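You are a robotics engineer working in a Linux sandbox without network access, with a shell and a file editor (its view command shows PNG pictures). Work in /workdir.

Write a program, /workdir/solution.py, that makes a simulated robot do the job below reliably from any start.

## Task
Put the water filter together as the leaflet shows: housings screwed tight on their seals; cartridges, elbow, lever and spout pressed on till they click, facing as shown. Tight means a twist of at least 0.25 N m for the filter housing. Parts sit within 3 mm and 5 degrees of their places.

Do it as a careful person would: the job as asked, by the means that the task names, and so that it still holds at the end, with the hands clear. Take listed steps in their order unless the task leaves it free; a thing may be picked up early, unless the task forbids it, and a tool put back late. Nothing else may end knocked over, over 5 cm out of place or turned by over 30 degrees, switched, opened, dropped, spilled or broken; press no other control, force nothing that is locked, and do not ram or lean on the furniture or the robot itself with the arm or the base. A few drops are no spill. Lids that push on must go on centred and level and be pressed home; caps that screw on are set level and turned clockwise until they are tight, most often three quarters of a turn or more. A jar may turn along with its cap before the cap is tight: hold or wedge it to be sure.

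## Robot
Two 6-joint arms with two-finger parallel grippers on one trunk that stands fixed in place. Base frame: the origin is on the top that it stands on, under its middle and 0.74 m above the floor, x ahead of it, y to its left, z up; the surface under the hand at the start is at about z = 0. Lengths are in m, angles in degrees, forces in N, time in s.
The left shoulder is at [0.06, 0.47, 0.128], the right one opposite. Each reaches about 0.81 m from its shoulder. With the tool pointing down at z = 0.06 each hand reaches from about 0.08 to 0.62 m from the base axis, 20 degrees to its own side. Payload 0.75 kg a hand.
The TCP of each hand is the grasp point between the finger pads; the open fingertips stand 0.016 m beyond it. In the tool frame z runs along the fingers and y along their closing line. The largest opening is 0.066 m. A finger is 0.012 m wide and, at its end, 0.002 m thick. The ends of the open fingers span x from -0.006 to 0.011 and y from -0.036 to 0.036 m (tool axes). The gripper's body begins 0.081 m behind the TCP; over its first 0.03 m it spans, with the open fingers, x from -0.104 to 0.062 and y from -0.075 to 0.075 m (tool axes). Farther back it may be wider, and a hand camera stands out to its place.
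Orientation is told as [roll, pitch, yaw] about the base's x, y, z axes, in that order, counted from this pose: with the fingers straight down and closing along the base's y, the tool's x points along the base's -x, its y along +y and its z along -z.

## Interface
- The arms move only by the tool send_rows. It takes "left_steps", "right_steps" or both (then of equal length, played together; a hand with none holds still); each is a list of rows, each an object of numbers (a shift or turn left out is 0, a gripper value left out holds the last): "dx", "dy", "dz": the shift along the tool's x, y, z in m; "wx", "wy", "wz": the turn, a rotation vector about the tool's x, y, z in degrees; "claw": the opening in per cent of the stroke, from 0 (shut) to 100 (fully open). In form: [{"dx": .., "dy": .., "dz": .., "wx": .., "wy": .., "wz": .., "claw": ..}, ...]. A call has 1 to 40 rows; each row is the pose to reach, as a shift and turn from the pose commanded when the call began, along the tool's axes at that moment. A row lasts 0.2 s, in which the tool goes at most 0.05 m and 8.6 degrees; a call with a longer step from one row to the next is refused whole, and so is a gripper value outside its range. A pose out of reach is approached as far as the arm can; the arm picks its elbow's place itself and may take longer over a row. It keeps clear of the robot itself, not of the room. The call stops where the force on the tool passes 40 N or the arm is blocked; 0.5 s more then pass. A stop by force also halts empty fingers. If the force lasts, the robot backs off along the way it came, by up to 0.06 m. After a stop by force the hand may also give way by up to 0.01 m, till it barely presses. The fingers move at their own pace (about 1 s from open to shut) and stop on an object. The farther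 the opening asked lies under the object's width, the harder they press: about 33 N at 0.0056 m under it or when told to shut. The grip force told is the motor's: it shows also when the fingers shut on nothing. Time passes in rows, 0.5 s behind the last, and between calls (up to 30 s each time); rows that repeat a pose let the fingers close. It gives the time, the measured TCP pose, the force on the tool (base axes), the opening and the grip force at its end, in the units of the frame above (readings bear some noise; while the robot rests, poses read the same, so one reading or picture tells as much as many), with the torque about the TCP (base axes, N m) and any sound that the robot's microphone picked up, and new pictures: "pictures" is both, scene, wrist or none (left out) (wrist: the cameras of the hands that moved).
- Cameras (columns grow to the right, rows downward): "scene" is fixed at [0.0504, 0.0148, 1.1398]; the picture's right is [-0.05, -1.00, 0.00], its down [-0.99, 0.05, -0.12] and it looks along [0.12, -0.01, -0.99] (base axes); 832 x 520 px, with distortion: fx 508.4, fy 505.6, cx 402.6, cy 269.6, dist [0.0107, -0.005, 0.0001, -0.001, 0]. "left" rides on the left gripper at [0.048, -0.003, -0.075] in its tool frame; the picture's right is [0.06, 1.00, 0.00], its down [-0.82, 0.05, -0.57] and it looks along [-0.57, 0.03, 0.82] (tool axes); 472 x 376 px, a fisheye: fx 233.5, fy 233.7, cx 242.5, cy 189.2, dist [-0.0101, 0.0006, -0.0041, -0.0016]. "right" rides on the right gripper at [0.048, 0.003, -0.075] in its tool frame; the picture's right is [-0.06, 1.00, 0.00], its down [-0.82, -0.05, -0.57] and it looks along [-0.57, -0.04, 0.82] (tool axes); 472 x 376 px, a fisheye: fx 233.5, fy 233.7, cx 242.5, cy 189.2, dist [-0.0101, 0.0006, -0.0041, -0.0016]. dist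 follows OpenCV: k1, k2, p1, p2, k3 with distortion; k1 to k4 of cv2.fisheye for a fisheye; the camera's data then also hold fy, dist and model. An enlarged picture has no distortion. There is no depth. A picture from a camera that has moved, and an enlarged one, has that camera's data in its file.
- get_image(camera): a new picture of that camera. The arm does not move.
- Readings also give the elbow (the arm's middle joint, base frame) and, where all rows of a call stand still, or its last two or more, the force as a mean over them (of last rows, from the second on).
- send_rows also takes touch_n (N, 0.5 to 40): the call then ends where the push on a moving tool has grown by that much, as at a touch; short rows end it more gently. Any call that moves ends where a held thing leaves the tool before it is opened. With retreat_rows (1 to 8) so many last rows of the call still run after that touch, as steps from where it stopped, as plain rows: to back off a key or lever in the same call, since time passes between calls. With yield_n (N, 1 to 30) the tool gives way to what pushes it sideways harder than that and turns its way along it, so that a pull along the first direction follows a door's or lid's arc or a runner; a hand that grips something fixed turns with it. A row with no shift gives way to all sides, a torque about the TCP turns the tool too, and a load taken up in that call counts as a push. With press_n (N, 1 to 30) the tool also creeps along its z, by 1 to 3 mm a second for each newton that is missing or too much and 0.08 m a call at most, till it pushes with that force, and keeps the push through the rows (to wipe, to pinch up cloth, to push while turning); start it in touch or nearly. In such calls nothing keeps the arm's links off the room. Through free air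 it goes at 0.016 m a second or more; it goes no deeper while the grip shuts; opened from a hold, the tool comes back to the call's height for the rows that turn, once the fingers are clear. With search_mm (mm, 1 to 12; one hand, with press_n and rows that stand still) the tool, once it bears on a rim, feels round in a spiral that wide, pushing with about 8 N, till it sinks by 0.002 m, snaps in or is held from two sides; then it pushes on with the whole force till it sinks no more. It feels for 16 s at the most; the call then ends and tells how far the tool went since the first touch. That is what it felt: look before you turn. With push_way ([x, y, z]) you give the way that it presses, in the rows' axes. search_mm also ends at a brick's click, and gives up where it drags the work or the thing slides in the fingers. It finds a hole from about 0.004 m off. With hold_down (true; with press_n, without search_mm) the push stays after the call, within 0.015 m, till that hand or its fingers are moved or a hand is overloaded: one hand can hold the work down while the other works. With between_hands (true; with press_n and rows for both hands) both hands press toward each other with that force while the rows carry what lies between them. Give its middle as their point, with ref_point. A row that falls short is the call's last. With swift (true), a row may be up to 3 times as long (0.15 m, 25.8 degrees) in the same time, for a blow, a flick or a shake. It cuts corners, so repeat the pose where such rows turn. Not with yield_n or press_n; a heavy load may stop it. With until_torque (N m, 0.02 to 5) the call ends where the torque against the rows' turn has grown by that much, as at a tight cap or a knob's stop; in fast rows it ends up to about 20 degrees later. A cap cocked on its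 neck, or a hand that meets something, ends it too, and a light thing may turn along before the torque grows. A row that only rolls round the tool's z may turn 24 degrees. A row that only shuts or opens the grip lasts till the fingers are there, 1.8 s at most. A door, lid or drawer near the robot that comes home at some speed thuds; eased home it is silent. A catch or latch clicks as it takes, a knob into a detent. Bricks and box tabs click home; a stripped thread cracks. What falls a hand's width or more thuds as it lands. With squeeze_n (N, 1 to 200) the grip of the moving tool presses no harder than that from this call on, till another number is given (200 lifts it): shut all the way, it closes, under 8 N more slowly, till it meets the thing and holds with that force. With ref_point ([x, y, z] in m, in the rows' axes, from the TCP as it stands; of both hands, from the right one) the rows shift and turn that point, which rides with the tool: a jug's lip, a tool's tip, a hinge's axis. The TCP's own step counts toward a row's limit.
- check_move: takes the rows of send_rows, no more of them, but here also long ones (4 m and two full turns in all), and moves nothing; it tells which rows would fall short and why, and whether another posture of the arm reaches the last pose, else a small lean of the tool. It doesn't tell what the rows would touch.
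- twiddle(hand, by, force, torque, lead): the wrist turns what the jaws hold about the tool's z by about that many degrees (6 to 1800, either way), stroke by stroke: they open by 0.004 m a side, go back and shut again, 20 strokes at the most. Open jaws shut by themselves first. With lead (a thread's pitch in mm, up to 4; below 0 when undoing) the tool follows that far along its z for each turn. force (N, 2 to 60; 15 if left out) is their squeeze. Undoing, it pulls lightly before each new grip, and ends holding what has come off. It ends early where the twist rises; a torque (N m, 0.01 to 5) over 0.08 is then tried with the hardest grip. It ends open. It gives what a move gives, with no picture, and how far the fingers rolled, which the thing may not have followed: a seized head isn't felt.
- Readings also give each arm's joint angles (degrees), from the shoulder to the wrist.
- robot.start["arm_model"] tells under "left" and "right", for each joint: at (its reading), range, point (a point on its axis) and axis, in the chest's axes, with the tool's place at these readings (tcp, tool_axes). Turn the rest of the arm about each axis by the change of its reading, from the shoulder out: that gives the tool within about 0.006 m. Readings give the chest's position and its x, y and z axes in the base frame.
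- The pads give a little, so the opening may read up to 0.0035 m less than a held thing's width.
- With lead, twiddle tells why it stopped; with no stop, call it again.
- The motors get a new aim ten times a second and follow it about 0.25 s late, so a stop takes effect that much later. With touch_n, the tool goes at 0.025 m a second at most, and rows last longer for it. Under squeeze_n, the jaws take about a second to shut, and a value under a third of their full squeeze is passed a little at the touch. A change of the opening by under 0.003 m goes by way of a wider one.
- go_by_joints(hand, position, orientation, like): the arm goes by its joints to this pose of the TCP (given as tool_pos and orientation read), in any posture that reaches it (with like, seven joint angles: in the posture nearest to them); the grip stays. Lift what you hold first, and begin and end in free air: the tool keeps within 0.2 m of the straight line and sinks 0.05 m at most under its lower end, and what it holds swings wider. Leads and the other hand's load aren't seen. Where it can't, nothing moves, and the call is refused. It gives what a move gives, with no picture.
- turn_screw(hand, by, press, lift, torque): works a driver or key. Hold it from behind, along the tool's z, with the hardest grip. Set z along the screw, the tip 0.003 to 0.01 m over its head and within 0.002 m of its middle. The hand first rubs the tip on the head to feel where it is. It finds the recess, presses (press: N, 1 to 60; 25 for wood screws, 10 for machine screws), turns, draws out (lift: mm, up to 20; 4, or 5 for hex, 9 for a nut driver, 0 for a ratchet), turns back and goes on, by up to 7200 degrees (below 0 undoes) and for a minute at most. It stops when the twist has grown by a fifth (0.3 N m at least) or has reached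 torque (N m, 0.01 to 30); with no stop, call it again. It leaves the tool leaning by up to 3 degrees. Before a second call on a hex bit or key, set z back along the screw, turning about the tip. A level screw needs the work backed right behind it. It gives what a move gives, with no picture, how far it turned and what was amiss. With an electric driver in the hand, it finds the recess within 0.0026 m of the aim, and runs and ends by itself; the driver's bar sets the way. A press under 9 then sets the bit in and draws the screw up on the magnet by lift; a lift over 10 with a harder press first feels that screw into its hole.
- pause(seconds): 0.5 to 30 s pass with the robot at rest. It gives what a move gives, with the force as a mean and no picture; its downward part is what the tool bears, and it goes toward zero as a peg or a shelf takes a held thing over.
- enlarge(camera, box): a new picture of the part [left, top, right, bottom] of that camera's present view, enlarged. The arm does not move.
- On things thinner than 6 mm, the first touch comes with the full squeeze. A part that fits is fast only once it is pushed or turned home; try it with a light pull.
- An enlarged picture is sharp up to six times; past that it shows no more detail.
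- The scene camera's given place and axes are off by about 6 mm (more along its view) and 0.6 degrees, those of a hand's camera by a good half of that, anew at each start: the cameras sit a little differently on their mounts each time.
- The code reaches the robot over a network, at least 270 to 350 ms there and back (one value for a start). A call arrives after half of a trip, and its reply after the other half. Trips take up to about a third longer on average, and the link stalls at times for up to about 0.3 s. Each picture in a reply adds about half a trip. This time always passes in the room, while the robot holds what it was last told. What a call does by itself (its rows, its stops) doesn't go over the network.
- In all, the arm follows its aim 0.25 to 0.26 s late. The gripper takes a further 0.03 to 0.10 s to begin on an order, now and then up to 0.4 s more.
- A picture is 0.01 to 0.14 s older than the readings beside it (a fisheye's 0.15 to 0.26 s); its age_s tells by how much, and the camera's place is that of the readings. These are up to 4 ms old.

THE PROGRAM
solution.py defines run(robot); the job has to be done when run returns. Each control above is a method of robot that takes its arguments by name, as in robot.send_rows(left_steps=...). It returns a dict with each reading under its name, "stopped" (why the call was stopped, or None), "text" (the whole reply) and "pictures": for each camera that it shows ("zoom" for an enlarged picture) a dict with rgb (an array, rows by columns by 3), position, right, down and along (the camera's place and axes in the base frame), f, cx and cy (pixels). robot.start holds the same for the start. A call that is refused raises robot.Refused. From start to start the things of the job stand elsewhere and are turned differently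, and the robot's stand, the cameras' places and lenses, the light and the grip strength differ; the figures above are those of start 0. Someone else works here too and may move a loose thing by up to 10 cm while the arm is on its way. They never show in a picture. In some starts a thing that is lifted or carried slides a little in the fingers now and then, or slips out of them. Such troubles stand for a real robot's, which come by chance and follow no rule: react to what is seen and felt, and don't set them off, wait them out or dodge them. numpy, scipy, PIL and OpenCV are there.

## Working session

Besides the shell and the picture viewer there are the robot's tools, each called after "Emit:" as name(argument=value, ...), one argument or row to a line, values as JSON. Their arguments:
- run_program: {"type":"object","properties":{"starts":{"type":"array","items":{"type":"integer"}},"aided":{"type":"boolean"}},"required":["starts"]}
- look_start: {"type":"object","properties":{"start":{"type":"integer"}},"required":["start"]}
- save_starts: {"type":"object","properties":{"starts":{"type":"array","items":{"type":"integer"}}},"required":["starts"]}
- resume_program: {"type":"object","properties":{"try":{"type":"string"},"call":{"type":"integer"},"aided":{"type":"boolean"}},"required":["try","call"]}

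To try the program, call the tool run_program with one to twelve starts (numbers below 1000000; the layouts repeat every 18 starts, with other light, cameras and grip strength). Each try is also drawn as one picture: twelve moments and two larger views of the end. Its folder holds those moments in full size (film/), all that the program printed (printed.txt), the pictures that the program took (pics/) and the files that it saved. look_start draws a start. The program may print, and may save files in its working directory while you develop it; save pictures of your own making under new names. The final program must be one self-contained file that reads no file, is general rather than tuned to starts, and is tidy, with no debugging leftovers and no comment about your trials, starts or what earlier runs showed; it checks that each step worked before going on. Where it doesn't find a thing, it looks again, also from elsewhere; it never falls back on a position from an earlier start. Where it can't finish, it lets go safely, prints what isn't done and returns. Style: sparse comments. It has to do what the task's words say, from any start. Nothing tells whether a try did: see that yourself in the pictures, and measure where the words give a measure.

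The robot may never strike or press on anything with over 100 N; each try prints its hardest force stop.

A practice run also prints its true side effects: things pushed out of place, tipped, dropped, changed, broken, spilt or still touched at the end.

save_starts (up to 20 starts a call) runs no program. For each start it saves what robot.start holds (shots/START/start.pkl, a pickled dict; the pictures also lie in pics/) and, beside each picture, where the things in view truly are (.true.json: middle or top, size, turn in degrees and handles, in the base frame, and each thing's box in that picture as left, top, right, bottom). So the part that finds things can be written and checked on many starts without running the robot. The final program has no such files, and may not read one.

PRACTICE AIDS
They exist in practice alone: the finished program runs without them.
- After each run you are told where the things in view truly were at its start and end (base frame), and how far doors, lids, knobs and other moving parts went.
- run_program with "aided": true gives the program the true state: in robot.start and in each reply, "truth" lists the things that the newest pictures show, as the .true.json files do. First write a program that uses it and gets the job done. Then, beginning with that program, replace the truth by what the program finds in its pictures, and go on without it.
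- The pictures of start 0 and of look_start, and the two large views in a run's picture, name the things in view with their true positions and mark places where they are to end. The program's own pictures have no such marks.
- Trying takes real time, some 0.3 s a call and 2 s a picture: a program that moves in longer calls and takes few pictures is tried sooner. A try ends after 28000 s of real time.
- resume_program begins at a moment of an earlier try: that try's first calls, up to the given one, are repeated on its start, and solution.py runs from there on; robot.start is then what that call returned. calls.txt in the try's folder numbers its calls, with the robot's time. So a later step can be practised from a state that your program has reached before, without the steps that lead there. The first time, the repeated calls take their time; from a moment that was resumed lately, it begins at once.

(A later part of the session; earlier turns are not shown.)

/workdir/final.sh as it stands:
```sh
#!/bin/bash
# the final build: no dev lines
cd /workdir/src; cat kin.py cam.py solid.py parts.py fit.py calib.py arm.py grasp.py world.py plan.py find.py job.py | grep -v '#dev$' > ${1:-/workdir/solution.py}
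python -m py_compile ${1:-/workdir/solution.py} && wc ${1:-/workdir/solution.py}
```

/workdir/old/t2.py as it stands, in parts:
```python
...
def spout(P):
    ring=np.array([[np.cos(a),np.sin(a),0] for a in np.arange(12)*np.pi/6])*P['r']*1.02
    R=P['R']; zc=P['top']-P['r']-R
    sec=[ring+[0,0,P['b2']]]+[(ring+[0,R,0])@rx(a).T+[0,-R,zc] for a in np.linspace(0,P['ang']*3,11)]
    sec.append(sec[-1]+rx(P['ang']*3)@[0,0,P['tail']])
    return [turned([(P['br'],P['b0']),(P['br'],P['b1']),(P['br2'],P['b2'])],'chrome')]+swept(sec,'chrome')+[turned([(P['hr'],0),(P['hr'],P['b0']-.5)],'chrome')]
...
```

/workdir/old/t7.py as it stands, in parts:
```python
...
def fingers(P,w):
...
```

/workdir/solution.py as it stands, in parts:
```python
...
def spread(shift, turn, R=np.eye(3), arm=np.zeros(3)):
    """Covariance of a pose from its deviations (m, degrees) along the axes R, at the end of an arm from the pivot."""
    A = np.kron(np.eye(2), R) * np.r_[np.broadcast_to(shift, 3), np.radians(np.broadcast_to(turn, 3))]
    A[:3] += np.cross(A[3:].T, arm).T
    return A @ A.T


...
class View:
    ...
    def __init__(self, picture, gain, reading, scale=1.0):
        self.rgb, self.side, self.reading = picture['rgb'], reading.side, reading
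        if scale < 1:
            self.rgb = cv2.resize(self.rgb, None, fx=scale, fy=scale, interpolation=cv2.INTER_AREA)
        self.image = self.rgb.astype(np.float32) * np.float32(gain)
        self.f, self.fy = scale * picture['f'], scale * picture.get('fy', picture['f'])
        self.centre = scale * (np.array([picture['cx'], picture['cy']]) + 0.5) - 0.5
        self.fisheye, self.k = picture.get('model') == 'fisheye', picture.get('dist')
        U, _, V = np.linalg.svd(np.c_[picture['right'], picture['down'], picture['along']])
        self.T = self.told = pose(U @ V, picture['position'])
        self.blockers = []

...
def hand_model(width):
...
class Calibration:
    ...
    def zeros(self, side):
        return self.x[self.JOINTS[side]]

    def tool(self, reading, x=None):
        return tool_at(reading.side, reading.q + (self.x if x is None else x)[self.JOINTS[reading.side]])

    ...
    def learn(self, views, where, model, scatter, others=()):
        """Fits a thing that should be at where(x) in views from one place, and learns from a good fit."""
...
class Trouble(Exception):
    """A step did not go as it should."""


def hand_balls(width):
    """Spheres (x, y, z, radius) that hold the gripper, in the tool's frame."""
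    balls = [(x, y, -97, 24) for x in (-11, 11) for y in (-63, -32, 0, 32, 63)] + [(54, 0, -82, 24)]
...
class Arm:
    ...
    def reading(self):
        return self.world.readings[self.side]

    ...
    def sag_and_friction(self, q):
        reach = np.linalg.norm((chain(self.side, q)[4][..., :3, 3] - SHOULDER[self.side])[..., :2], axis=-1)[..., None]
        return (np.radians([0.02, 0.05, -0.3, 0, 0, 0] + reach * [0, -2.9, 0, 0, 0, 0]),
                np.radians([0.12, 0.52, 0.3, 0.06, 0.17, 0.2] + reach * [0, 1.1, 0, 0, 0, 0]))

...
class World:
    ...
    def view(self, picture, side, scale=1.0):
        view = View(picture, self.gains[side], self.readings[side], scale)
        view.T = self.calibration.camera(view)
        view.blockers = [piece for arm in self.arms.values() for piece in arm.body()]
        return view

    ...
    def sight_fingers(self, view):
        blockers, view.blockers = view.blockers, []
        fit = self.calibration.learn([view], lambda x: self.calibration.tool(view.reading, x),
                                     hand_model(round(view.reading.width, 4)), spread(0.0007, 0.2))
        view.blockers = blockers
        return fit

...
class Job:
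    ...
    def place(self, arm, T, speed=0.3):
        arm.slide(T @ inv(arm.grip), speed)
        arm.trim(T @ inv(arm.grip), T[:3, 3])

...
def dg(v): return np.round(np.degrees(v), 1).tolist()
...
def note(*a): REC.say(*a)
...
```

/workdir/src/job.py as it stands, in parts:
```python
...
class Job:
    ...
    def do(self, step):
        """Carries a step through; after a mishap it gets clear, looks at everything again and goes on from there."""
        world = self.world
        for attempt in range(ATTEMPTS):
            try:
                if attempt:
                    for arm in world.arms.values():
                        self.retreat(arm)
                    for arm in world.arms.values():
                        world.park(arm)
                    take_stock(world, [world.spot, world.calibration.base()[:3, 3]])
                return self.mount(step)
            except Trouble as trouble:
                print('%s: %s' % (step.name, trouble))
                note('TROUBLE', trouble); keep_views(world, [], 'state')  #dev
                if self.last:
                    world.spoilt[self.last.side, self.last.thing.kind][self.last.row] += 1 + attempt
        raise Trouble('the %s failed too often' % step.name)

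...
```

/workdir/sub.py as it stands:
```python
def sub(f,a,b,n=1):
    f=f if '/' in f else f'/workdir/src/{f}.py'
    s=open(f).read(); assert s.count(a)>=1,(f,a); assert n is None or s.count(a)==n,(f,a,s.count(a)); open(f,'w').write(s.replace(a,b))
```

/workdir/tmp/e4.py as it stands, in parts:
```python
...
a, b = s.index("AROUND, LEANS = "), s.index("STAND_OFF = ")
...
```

```bash
cd /workdir && cat src/fit.py src/calib.py src/grasp.py src/plan.py
```

```text
# ---- Fitting models to pictures

def tones(rgb):
    """Log brightness and two log colour ratios of balanced colours."""
    l = np.log(rgb + 10.0)
    return (l[..., 0] + l[..., 1] + l[..., 2]) / 3, l[..., 0] - l[..., 1], l[..., 2] - l[..., 1]


def looks(colour, rgb):
    """How well balanced colours fit a material, 0 to 1."""
    y, a, b = tones(rgb)
    if colour == 'blue':
        return ramp(b - a, 0.25, 0.65)
    if colour == 'glossy':
        return ramp(b, 0.02, 0.16)
    if colour == 'red':
        return ramp(a + 0.5 * b, 0.35, 0.7) * ramp(a, 0.3, 0.6)
    if colour == 'wood':
        return ramp(a - b, 0.28, 0.42) * ramp(a + 0.5 * b, 0.4, 0.25) * ramp(b, -0.08, -0.18)
    if colour == 'brass':
        return ramp(b, -0.3, -0.6)
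    plain = ramp(np.abs(a - b), 0.42, 0.24)
    if colour in ('white', 'ivory'):
        return plain * ramp(y, 4.1, 4.7)
    if colour == 'black':
        return np.maximum(plain, ramp(y, 3.85, 3.6) * ramp(np.abs(a - b), 0.6, 0.45)) * ramp(y, 4.45, 4.1)
    if colour == 'grey':
        return plain * ramp(y, 3.7, 4.2)
    return np.ones_like(y)


def akin(a, b):
    return np.any([np.isin(a, kin) & np.isin(b, kin) for kin in (('white', 'ivory'), ('blue', 'glossy'))], 0) | (a == b)


def balance(rgb, before=None):
    """Gains that bring the table's wood to a standard colour."""
    pixels = rgb[::3, ::3].reshape(-1, 3).astype(float)
    y, a, b = tones(pixels)
    wood = pixels[(a - b > 0.5) & (a + 0.5 * b < 0.3) & (b < -0.2) & (b > -0.7) & (y > 3.9)]
    if len(wood) < 0.04 * len(pixels):
        return np.array([0.95, 1.03, 1.13]) if before is None else before
    return np.array([128, 97, 70]) / np.median(wood, 0)


def silhouette(model, T, eye, f, others=()):
    """A model's visible outline: points, tangents, outward directions, and the colours on both sides."""
    e, found = apply(inv(T), eye), []
    for n, s in enumerate(model.solids):
        if s.colour:
            p, along, out = s.outline(e, max(0.0008, 3 * max(np.linalg.norm(s.middle - e), s.radius) / f))
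            found.append((apply(T, p), along @ T[:3, :3].T, out @ T[:3, :3].T, np.full(len(p), n)))
    p, along, out, own = map(np.concatenate, zip(*found))
    far = np.linalg.norm(p - eye, axis=1)
    side = out * np.maximum(0.0003, 1.2 * far / f)[:, None]
    rays = unit(np.vstack([p - side, p + side]) - eye)
    depth, colour, first = (x.reshape(2, -1) for x in cast([(model, T), *others], eye, rays))
    keep = (first[0] == own) & (depth[1] > far + np.where(colour[0] == colour[1], 0.005, -0.002))
    colour[colour == 'white top'] = 'white'
    return p[keep], along[keep], out[keep], *colour[:, keep]


def contour(view, model, T, others=()):
    """The outline in a view: points, their pixels and normals, and the colours on both sides."""
    p, along, out, inner, outer = silhouette(model, T, view.T[:3, 3], view.f, [*others, *view.blockers])
    uv = view.project(p)
    normal = unit(view.project(p + along * 1e-4) - uv)[:, ::-1] * [-1, 1]
    normal *= np.sign(np.sum(normal * (view.project(p + out * 1e-4) - uv), 1))[:, None]
    keep = view.shows(uv)
    return p[keep], uv[keep], normal[keep], inner[keep], outer[keep]


def edges(view, uv, normal, inner, outer, reach):
    """The four likeliest places of each outline point along its normal, with their merits."""
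    s = np.arange(-reach - 3, reach + 13)
    at = (uv[:, None] + normal[:, None] * s[:, None]).astype(np.float32)
    side = (normal[:, None, ::-1] * [0.8, -0.8]).astype(np.float32)
    line = sum(cv2.remap(view.image, at + d, None, cv2.INTER_LINEAR, borderMode=cv2.BORDER_REPLICATE)
               for d in (side, -side)) / 2
    within, beyond = (line[:, :-4] + line[:, 1:-3]) / 2, (line[:, 3:-1] + line[:, 4:]) / 2
    dy, da, db = (q - p for p, q in zip(tones(within), tones(beyond)))
    contrast = dy ** 2 + 2 * da ** 2 + 2 * db ** 2
    merit = contrast / (contrast + np.array([{'chrome': 0.07, 'ivory': 0.11}.get(c, 0.2) for c in inner])[:, None] ** 2)
    for c in set(inner):
        i = inner == c
        like, alone = looks(c, line[i]), ~akin(inner[i], outer[i])[:, None]
        merit[i] *= 0.03 + np.maximum(like[:, :-4], like[:, 1:-3])
        if c == 'glossy':
            like = np.where(np.isin(outer[i], ('grey', 'white'))[:, None], looks('blue', line[i]), like)
        if c in ('blue', 'glossy', 'red', 'black'):
            merit[i] *= 1 - 0.9 * like[:, 4:] * alone
        elif c == 'white':
            merit[i] *= 1 - 0.8 * like[:, 4:] * ramp(dy[i], -0.2, 0)
        elif c == 'chrome':
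            merit[i] *= 0.05 + 1 / (1 + sum(np.roll(contrast[i], -k, 1) for k in range(4, 10)) / 0.04)
    i = (outer == 'white') & (inner != 'white')
    merit[i] *= 0.1 + looks('white', line[i, 4:])
    slope = np.linalg.norm(line[:, 3:-1] - line[:, 1:-3], axis=2)
    a, b, c = slope[:, :-2], slope[:, 1:-1], slope[:, 2:]
    merit = merit[:, 1:-1] * ((b >= a) & (b > c) & (s[3:-3] <= reach)) * view.shows(at[:, 3:-3])
    place = s[3:-3] + 0.5 * (a - c) / np.minimum(a - 2 * b + c, -1e-6)
    best = np.argsort(-merit, 1)[:, :4]
    return np.take_along_axis(place * (merit > 0), best, 1), np.take_along_axis(merit, best, 1)


def settle(J, crease, place, merit, prior, pull, reach, swell):
    """Robust solution of the linearised edge fit, narrowing from reach to a pixel; the outline may swell a little."""
    x, scale = np.zeros(7), np.linalg.norm(J[:, :3], axis=1)
    blur, J = np.hypot(0.45, np.where(crease, 0.0012, 0.00025) * scale), np.c_[J, scale * ~crease]
    prior, pull = block_diag(prior, swell ** -2), np.r_[pull, 0]
    for width in np.geomspace(reach / 2, max(0.6, reach / 8), 9):
        miss = place - (J @ x)[:, None]
        w = merit * np.exp(-0.5 * (miss / np.maximum(width, 1.3 * blur)[:, None]) ** 2)
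        w *= (min(1.0, 40 / len(J)) / np.maximum(blur, width / 3) ** 2 / (w.sum(1) + 0.12))[:, None]
        H = (J * w.sum(1)[:, None]).T @ J
        x = np.linalg.solve(H + prior, J.T @ (w * place).sum(1) + pull)
    miss = (place - (J @ x)[:, None]) / (2.2 * blur[:, None])
    H = H[:6, :6] - np.outer(H[6, :6], H[6, :6]) / (H + prior)[6, 6]
    global SWELL; SWELL = x[6]  #dev
    return x[:6], H, np.minimum(1, 1.5 * merit * np.exp(-0.5 * miss ** 2)).max(1)


class Fit:
    """A model's pose refined on the edges in some views; doubt is the covariance of the expected pose."""

    def __init__(self, views, model, expected, doubt, others=(), start=None):
        T, prior, info, reach = expected if start is None else start, np.linalg.inv(doubt), 0, None
        for passes in range(6):
            about, found = apply(T, model.middle), []
            for view in views:
                p, uv, normal, inner, outer = contour(view, model, T, others)
                if len(p) > 3:
                    G = np.einsum('ni,nij->nj', normal, view.slopes(p))
                    found.append((np.c_[G, np.cross(p - about, G)], view, uv, normal, inner, outer))
            if not found:
                self.score, self.count = 0.0, 0
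                break
            J = np.vstack([row[0] for row in found])
            reach = (reach + 1) // 2 if reach else int(np.clip(2.5 * np.sqrt(np.sum(J @ doubt * J, 1).max()), 6, 40))
            rows = [(row[4] == row[5], *edges(*row[1:], max(reach, 4))) for row in found]
            x, info, support = settle(J, *map(np.concatenate, zip(*rows)), prior, prior @ gap(expected, T, about),
                                      max(reach, 4), 0.0004 if model.solids[0].colour == 'chrome' else 0.0001)
            weight = np.concatenate([np.where(akin(*row[4:]), 0.15, 1) for row in found])
            T, self.score, self.count = nudged(T, x, about), np.average(support, weights=weight), weight.sum()
            if reach <= 5 and passes:
                break
        self.T, self.doubt = T, np.linalg.inv(prior + info)
        self.miss = gap(T, expected, apply(expected, model.middle))
        self.surprise = self.miss @ prior @ self.miss


# ---- Calibration

class Reading:
    """What the motors of one arm tell."""

    def __init__(self, side, reply):
        self.side, self.width, self.bearing = side, reply[side + '_gripper_width'], reply[side + '_wrist_force'][2]
        R = Rotation.from_euler('xyz', reply[side + '_orientation'], degrees=True).as_matrix()
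        self.T = pose(R @ DOWN, reply[side + '_tool_pos'])
        q = np.radians(np.delete(reply[side + '_joint angles'], 2)) * ([-1, 1, 1, -1, 1, -1] if side == 'left' else 1)
        J, miss = jacobian(side, q, self.T[:3, 3]), gap(self.T, tool_at(side, q), self.T[:3, 3])
        weight = np.linalg.inv(spread(0.00005, 0.03))
        self.q = q + np.linalg.solve(J.T @ weight @ J + np.eye(6) / 0.002 ** 2, J.T @ weight @ miss)


class Calibration:
    """A Kalman filter over the joints' zeros, the cameras' mounts and the place of the filter's base."""

    JOINTS = {'left': slice(0, 6), 'right': slice(6, 12)}
    MOUNTS = {'left': slice(12, 18), 'right': slice(18, 24)}
    BASE = slice(24, 27)

    def __init__(self):
        joints, mount = np.radians([1, 0.8, 0.8, 3, 2, 3]), np.r_[[0.003] * 3, np.radians([0.35] * 3)]
        self.x, self.P = np.zeros(27), np.diag(np.r_[joints, joints, mount, mount, 1, 1, 1] ** 2)

    def zeros(self, side):
        return self.x[self.JOINTS[side]]

    def tool(self, reading, x=None):
        return tool_at(reading.side, reading.q + (self.x if x is None else x)[self.JOINTS[reading.side]])

    def camera(self, view, x=None):
        x = self.x if x is None else x
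        mounted = inv(view.reading.T) @ view.told
        return self.tool(view.reading, x) @ nudged(mounted, x[self.MOUNTS[view.side]], mounted[:3, 3])

    def base(self, x=None):
        px, py, yaw = (self.x if x is None else x)[self.BASE]
        return pose(spin(2, yaw), (px, py, 0))

    def put_base(self, T):
        self.x[self.BASE] = T[0, 3], T[1, 3], np.radians(heading(T[:, 0]))
        self.P[self.BASE], self.P[:, self.BASE] = 0, 0
        self.loosen_base(0.03, 6)

    def loosen_base(self, shift, turn):
        self.P[self.BASE, self.BASE] += np.diag([shift, shift, np.radians(turn)]) ** 2

    def expect(self, view, where, model, x):
        """How a thing at where(x) should appear in a view: its pose, and that pose's change with x."""
        seen = [view.T @ inv(self.camera(view, y)) @ where(y) for y in x + np.vstack([0 * x, 1e-5 * np.eye(len(x))])]
        about = apply(seen[0], model.middle)
        return seen[0], np.stack([gap(T, seen[0], about) for T in seen[1:]], 1) * 1e5

    def learn(self, views, where, model, scatter, others=()):
        """Fits a thing that should be at where(x) in views from one place, and learns from a good fit."""
        expected, J = self.expect(views[0], where, model, self.x)
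        S = J @ self.P @ J.T + scatter
        fit = Fit(views, model, expected, S, others)
        miss, fit.good = fit.miss, fit.score > 0.6 and fit.count > 40 and fit.surprise < 40
        if fit.good:
            x = self.x + self.P @ J.T @ np.linalg.solve(S, miss)
            if np.abs(x - self.x).max() > 0.005:
                expected, J = self.expect(views[0], where, model, x)
                S = J @ self.P @ J.T + scatter
                miss = gap(fit.T, expected, apply(expected, model.middle)) + J @ (x - self.x)
            K = self.P @ J.T @ np.linalg.inv(S)
            self.x, self.P = self.x + K @ miss, self.P - K @ (S - fit.doubt) @ K.T
            fit.in_camera = inv(views[0].T) @ fit.T
            for view in views:
                view.T = self.camera(view)
        return fit


# ---- Grasps

class Grasps:
    """Tool poses in a part's frame. Those in one row differ only by a turn that the part's shape hides.

    A set is: the pinched point, how far ahead of the TCP it lies, the width there (all in mm),
    the hand's azimuths and leans about that point, a cost, and the turn of their axes if they are not the part's.
    ROUGH grasps open less widely, and only serve to get a part out of a tight place."""

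    def __init__(self, kind, *sets):
        self.kind, rows = kind, []
        for point, depth, width, azimuths, leans, cost, *turn in sets:
            point, R = np.array(point) / 1000, (turn or [np.eye(3)])[0] @ rz(np.array(azimuths))
            for lean in leans:
                G = pose(R @ ry(-lean) @ DOWN, R @ point if kind in ROUND else point)
                G = G @ pose(p=(-0.0025, 0, -depth / 1000))
                rows += [(g, point, width / 1000, cost) for g in ([G] if kind in ROUND else G[:, None])]
        self.G, self.point, self.width, self.cost = (np.array(column) for column in zip(*rows))
        self.rough = self.cost == ROUGH
        self.opening = np.minimum(self.width + np.where(self.rough, 0.01, 0.022), STROKE)


def both_ways(*leans):
    return sorted({*leans, *(-lean for lean in leans)})


ROUND = ('seal', *TUBES)
AROUND, LEANS = range(0, 360, 15), (-90, -75, -60, -45, -30, -15, 0, 12, 24, 36, 48, 60, 75, 90)
EITHER_SIDE, ACROSS, ROUGH = (*both_ways(0, 20, 40, 140, 160), 180), both_ways(50, 70, 90, 110, 130), 4
CARTRIDGE = (((0, 0, 82), 4, 38, AROUND, LEANS, 0),
             ((0, 0, 58), 0, 38, AROUND, both_ways(45, 60, 75, 90), 0.2),
             ((0, 0, 25), 10, 38, AROUND, ACROSS, ROUGH),
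             ((0, 0, 75), 10, 38, AROUND, ACROSS, ROUGH))
GRASPS = {grasps.kind: grasps for grasps in (
    Grasps('seal',
           ((0, 0, 1.75), 11.5, 59, AROUND, (-32, -20, 0, 12, 24, 36), 0),
           ((0, 0, 1.75), 14.6, 59, AROUND, [0], 1),
           ((0, 0, 1.75), 15.6, 59, AROUND, [12], 1.5),
           ((0, 27.6, 1.75), 15.6, 4, AROUND, both_ways(0, 12, 24), ROUGH)),
    Grasps('elbow',
           ((-9, 0, 32), 12, 34, (90, 270), both_ways(0, 20, 30, 38, 45, 52, 60, 70, 80, 90, 105, 120), 0.1),
           ((-1, 0, 31), 9, 16, (0, 180), both_ways(0, 15, 30, 45), 0),
           ((-16, 0, 32), 12.5, 15, (0, 180), EITHER_SIDE, 2, rx(90)),
           ((0, 0, 21), 14, 42, (0, 180), EITHER_SIDE, 2.5, rx(90)),
           ((0, 0, 17), 13, 16, range(0, 360, 30), both_ways(75, 105), 3),
           ((-16, 0, 32), 13, 15, (0, 180), EITHER_SIDE, ROUGH, rx(90)),
           ((0, 0, 8), 13, 8, (90, 270), ACROSS, ROUGH)),
    Grasps('lever',
           ((0, 0, 14), 8, 22, [a for a in AROUND if abs(a % 180 - 90) < 35], LEANS[3:-3], 0),
           ((0, -14.5, 15), 11.5, 51, (-10, 10, 170, 190), both_ways(0, 30, 45, 60, 90, 120, 135, 150), 1.5),
           ((0, 0, 11.5), 13, 22, (90, 270), EITHER_SIDE, ROUGH),
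           ((0, -28, 15), 13, 7.4, (90, 270), EITHER_SIDE, ROUGH),
           ((0, 0, 11.5), 12, 23, (0, 180), ACROSS, ROUGH, rx(90)),
           ((0, -26, 15), 14, 13.4, (0, 180), ACROSS, ROUGH, rx(90))),
    Grasps('sediment', *CARTRIDGE),
    Grasps('carbon', *CARTRIDGE),
    Grasps('housing',
           ((0, 0, 139), 10.5, 39.4, AROUND, LEANS[2:-2], 1.5),
           ((0, 0, 102), 4, 56, AROUND, LEANS, 0),
           ((0, 0, 50), 9, 56, AROUND, ACROSS, ROUGH)),
    Grasps('spout',
           ((0, 0, 112), 6, 10, (255, 270, 285), (0, 12, 24, 36), 0),
           ((0, 0, 112), 6, 10, (75, 90, 105), (0, 12, 24, 36), 0.8),  # the bend hides the foot from the camera
           ((0, 0, 112), 6, 10, both_ways(*range(15, 166, 15)), (0, 12, 24, 36), 1.4),
           ((0, 0, 112), 6, 10, AROUND, (-30, -15), 2.4),
           ((0, 0, 75), 6, 10, AROUND, (45, 60, 75, 90), 0.5),
           ((0, 0, 75), 6, 10, AROUND, (-45, -60, -75, -90), 1.5),
           ((0, 0, 75), 12, 10, EITHER_SIDE, both_ways(45, 60, 75, 90), 2),
           ((0, 0, 30), 11, 21, (0, 180), ACROSS, ROUGH),
           ((0, 0, 115), 13.5, 10, (0, 180), ACROSS, ROUGH)),
)}
STAND_OFF = 0.075


def grasp_costs(side, T, grasps, rise, scene, rough):
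    """For a part at T: each grasp's cost, and its postures (at the part, risen, half risen, backed off, half so)."""
    at = T @ grasps.G
    tools = [at, raised(at, rise), raised(at, rise / 2), backed(at, STAND_OFF), backed(at, STAND_OFF / 2)]
    q = postures(side, np.stack(tools, -3))
    swing = np.abs(q - q[..., :1, :]).max((-1, -2))
    cost = strain(q).max(-1) + 2 * ramp(np.abs(q[..., 4]).min(-1), 0.5, 0) ** 2 + ramp(swing, 0.5, 1.2) ** 2
    cost += 0.5 * (angle_between(at[..., :3, 2], -Z) / 60) ** 2 + 0.15 * (at[..., 2, 0] < -0.1)
    rolled = np.abs(at[..., 2, 1]) > np.where(grasps.rough, 0.55 if rough else -1, 0.33)[:, None]
    cost = np.where((swing < 1.2) & (at[..., 2, 2] < 0.05) & ~rolled, cost, np.inf)
    cost, q = cost.min(0), np.where((cost[1] < cost[0])[..., None, None], q[1], q[0])
    for opening in set(grasps.opening):
        balls, part = hand_balls(opening), [(MODELS[grasps.kind], T)]
        tips = balls[:, 3] < 0.004
        for stops, spheres, things, wanted, least in (
                ([0], balls[~tips], scene, 0.015, 0), ([0], balls[tips], scene, 0.002, -0.002),
                ([1, 2, 3, 4], balls, scene, 0.015, 0), ([0, 4], balls, part, 0.002, 0)):
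            left = np.isfinite(cost) & (grasps.opening == opening)[:, None]
            if left.any():
                free = clearance(side, q[left][:, stops], spheres, things, wanted).min(1)
                cost[left] += np.where(free > least, 1.5 * (1 - free / wanted) ** 2 + 4 * (free < 0), np.inf)
    return cost, q


# ---- Planning

class Stop:
    """A pose where a part may be taken or left, with the cost and the postures of each grasp there."""

    def __init__(self, world, thing, T, rise=0.04, penalty=0.0, wary=True, rough=False):
        self.T, self.penalty, self.cost, self.q, grasps = T, penalty, {}, {}, GRASPS[thing.kind]
        for side in SHOULDER:
            self.cost[side], self.q[side] = grasp_costs(side, T, grasps, rise, world.fixed(thing), rough)
            self.cost[side] += (grasps.cost / 2 + wary * world.spoilt[side, thing.kind])[:, None]

    def keep_to(self, arm):
        """Leaves only the grasp that an arm has now."""
        for side in SHOULDER:
            self.cost[side][:], self.q[side][:] = np.inf, arm.q
        self.cost[arm.side][arm.row] = 0


class Move:
    """The best way for one hand to take a part from one stop to another."""

    def __init__(self, thing, start, end):
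        self.thing, self.end, self.cost = thing, end, np.inf
        for side in SHOULDER:
            q0, q1 = start.q[side][:, :, None], end.q[side][:, None]
            cost = start.cost[side][:, :, None] + end.cost[side][:, None]
            cost = np.where(np.isfinite(cost), cost + 0.1 * np.linalg.norm((q0 - q1)[..., 0, :], axis=-1), np.inf)
            k, i, j = np.unravel_index(np.argmin(cost), cost.shape)
            if cost[k, i, j] + end.penalty < self.cost:
                self.cost, self.side, self.row = cost[k, i, j] + end.penalty, side, k
                self.pick, self.place = start.q[side][k, i], end.q[side][k, j]


def free_spots(world, thing, count):
    """Poses in which a part can rest on the open table."""
    scene, found, rests = [(ROBOT_STAND, pose()), *world.scenery(thing)], [], 2 * RESTS[thing.kind] + FALLEN[thing.kind]
    for _ in range(40 * count):
        spot = pose(rz(world.rng.uniform(0, 360)), world.rng.uniform([0.1, -0.38, 0], [0.52, 0.38, 0]))
        T = spot @ rests[world.rng.integers(len(rests))]
        balls = skin_balls(thing.model, T)[:, :3]
        if distances(balls, scene, np.full(len(balls), 0.03)).min() > 0.022:
            found.append(T)
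        if len(found) == count:
            break
    return found


def first_move(world, thing, goals):
    """The first move on the cheapest way to one of the goals, by way of the table if need be."""
    stops = [Stop(world, thing, thing.T, rough=True), *goals]
    for arm in world.arms.values():
        if arm.held is thing:
            stops[0].keep_to(arm)
    best = min((Move(thing, stops[0], goal) for goal in goals), key=lambda move: move.cost)
    total, planned, thing.way = best.cost, thing.way, []
    for bearable in (4, 8, np.inf, np.inf):
        if total < bearable:
            break
        stops += [Stop(world, thing, T, penalty=2 + 2 * (T[2, 2] < thing.T[2, 2] - 0.5), wary=False, rough=bearable > 4)
                  for T in free_spots(world, thing, 30) + planned]
        each = np.array([np.concatenate([stop.cost[side].min(1) for side in SHOULDER]) for stop in stops])
        cost = (each[:, None] + each).min(2) + [stop.penalty + 0.3 for stop in stops]
        totals, before = dijkstra(np.where(np.isfinite(cost), cost, 0), indices=0, return_predecessors=True)
        n = 1 + np.argmin(totals[1:1 + len(goals)])
        total = totals[n]
        if np.isfinite(total):
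            way = [n]
            while before[way[-1]]:
                way.append(before[way[-1]])
            best, thing.way = Move(thing, stops[0], stops[way[-1]]), [stops[k].T for k in way[1:-1]]
    return best if np.isfinite(total) else None


class Stroke:
    """The best grasp to turn a seated part with, and how far it goes toward an angle (degrees, about z)."""

    def __init__(self, world, thing, angle):
        self.thing, self.cost = thing, np.inf
        turns = np.linspace(0, angle, int(abs(angle) / 15.01) + 2)
        stops = [Stop(world, thing, thing.T @ pose(rz(a)), 0.004) for a in turns[:1 if thing.kind in ROUND else None]]
        for side in SHOULDER:
            if thing.kind in ROUND:
                cost, q = (np.array([np.roll(x[side], round(-a / 15), 1) for a in turns])
                           for x in (stops[0].cost, stops[0].q))
            else:
                cost, q = np.array([stop.cost[side] for stop in stops]), np.array([stop.q[side] for stop in stops])
            cost[1:][~(np.abs(np.diff(q[..., 0, :], axis=0)).max(-1) < 0.6)] = np.inf
            cost = np.maximum.accumulate(cost)[1:] + 1.5 * (len(turns) - 1) / np.arange(1, len(turns))[:, None, None]
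            cost += 9 * (GRASPS[thing.kind].width > 0.05)[:, None]
            n, k, i = np.unravel_index(np.argmin(cost), cost.shape)
            if cost[n, k, i] < self.cost:
                self.cost, self.side, self.row, self.angle, self.pick = cost[n, k, i], side, k, turns[n + 1], q[0, k, i]
        if np.isinf(self.cost):
            raise Trouble('no hand can turn the %s' % thing.kind)
```

```bash
cd /workdir && cp -r src old/src_026 && cat > e1.py <<'EOF'
from sub import sub
sub('arm', '''    """A step did not go as it should."""
''', '''    """A step did not go as it should."""


MISHAPS = Trouble, ValueError  # the latter from a fit that has nothing to work on
''')
import re
s = open('src/job.py').read()
print(s.count('except Trouble as trouble'))
s = s.replace('except Trouble as trouble', 'except MISHAPS as trouble')
open('src/job.py', 'w').write(s)
sub('cam', '''self.rgb, self.side, self.reading = picture['rgb'], reading.side, reading''', '''self.rgb, self.side, self.reading = picture['rgb'], reading.side, reading''')
EOF
python e1.py && ./final.sh && grep -n -E 'note\(|snap\(|keep_views|dev_|truth|REC|open\(|pickle|#dev|SWELL' solution.py; awk 'length>120' solution.py | wc -l; grep -n '#' solution.py | cut -c1-160
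cat > unused.py <<'EOF'
import ast, re, sys
src = open(sys.argv[1]).read(); tree = ast.parse(src)
names = set()
for n in ast.walk(tree):
    if isinstance(n, (ast.FunctionDef, ast.ClassDef)): names.add(n.name)
    elif isinstance(n, ast.Attribute) and isinstance(n.ctx, ast.Store): names.add(n.attr)
    elif isinstance(n, ast.Name) and isinstance(n.ctx, ast.Store): names.add(n.id)
    elif isinstance(n, ast.arg): names.add(n.arg)
    elif isinstance(n, ast.alias): names.add(n.asname or n.name)
for n in sorted(names):
    if len(re.findall(r'\b%s\b' % n, src)) < 2: print('once', n)
for f in ast.walk(tree):
    if isinstance(f, ast.FunctionDef):
        st = {n.id for n in ast.walk(f) if isinstance(n, ast.Name) and isinstance(n.ctx, ast.Store)} | {a.arg for a in f.args.args}
        ld = {n.id for n in ast.walk(f) if isinstance(n, ast.Name) and isinstance(n.ctx, ast.Load)}
        if st - ld - {'_', 'self'}: print(f.name, 'unused', st - ld - {'_', 'self'})
import builtins
glob = {n.name for n in tree.body if isinstance(n, (ast.FunctionDef, ast.ClassDef))} | names | set(dir(builtins))
print('undefined', {n.id for n in ast.walk(tree) if isinstance(n, ast.Name)} - glob)
st = {n.attr for n in ast.walk(tree) if isinstance(n, ast.Attribute) and isinstance(n.ctx, ast.Store)}
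ld = {n.attr for n in ast.walk(tree) if isinstance(n, ast.Attribute) and isinstance(n.ctx, ast.Load)}
print('attrs never read', st - ld)
EOF
python unused.py solution.py
```

```text
5
  2098  13241 104629 /workdir/solution.py
0
16:# ---- Geometry
102:# ---- Arm kinematics
170:# ---- Cameras
207:# ---- Models
379:# The ways in which a thing usually rests, in which it may lie after a fall, and in which it may lean on something.
397:# ---- Fitting models to pictures
547:# ---- Calibration
622:# ---- Moving an arm
628:MISHAPS = Trouble, ValueError  # the latter from a fit that has nothing to work on
709:BEARING = 14  # N upward, more than the joints' friction feigns
849:# ---- Grasps
911:           ((0, 0, 112), 6, 10, (75, 90, 105), (0, 12, 24, 36), 0.8),  # the bend hides the foot from the camera
947:# ---- The world as the robot knows it
1136:# ---- Planning
1232:# ---- Finding things
1671:# ---- The job
1687:WRIST_DRAG = 0.12, 0.35  # N m that the joints' friction adds to a twist: upright, and more with the sine of the lean
once run
trim unused {'sag'}
calibrate unused {'fingers'}
dislike unused {'q'}
dislike unused {'eyes'}
dislike unused {'q'}
undefined {'trouble', 'refusal'}
attrs never read set()
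```

```bash
cd /workdir && cat > e2.py <<'EOF'
from sub import sub
sub('arm', '''            sag, friction = self.sag_and_friction(self.q)
            step +=''', '''            _, friction = self.sag_and_friction(self.q)
            step +=''')
sub('world', '''                fingers = len(been) in (1, 3) and self.sight_fingers(view)
                note('cal', arm.side, round(fit.score, 2), fit.count, fingers and fingers.good, dg(self.calibration.zeros(arm.side)))  #dev
''', '''                if len(been) in (1, 3):
                    self.sight_fingers(view)
                note('cal', arm.side, round(fit.score, 2), fit.count, dg(self.calibration.zeros(arm.side)))  #dev
''')
sub('world', '''        fit = self.calibration.learn([view], lambda x: self.calibration.tool(view.reading, x),
                                     hand_model(round(view.reading.width, 4)), spread(0.0007, 0.2))
        view.blockers = blockers
        return fit
''', '''        self.calibration.learn([view], lambda x: self.calibration.tool(view.reading, x),
                               hand_model(round(view.reading.width, 4)), spread(0.0007, 0.2))
        view.blockers = blockers
''')
sub('kin', '''"""Puts the water filter together: seals, elbow, lever, cartridges, housings and spout."""''', '''"""Puts the water filter together: seals, elbow, lever, cartridges, housings and spout, in the leaflet's order.

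Things are found by fitting their outlines in the hand cameras' pictures. One hand sets a part in while the other
watches; a step counts as done when the part has clicked or is tight, and is seen in its place."""''')
EOF
python e2.py && ./final.sh && python unused.py solution.py && python -c "
import solution; print(solution.run)" && cp solution.py old/final_027.py && md5sum solution.py
```

```text
  2101  13280 104841 /workdir/solution.py
once run
dislike unused {'q'}
dislike unused {'eyes'}
dislike unused {'q'}
undefined {'trouble', 'refusal'}
attrs never read set()
<function run at 0x7febded22fc0>
beabe0ed4da317d6219f5d9527552142  solution.py
```

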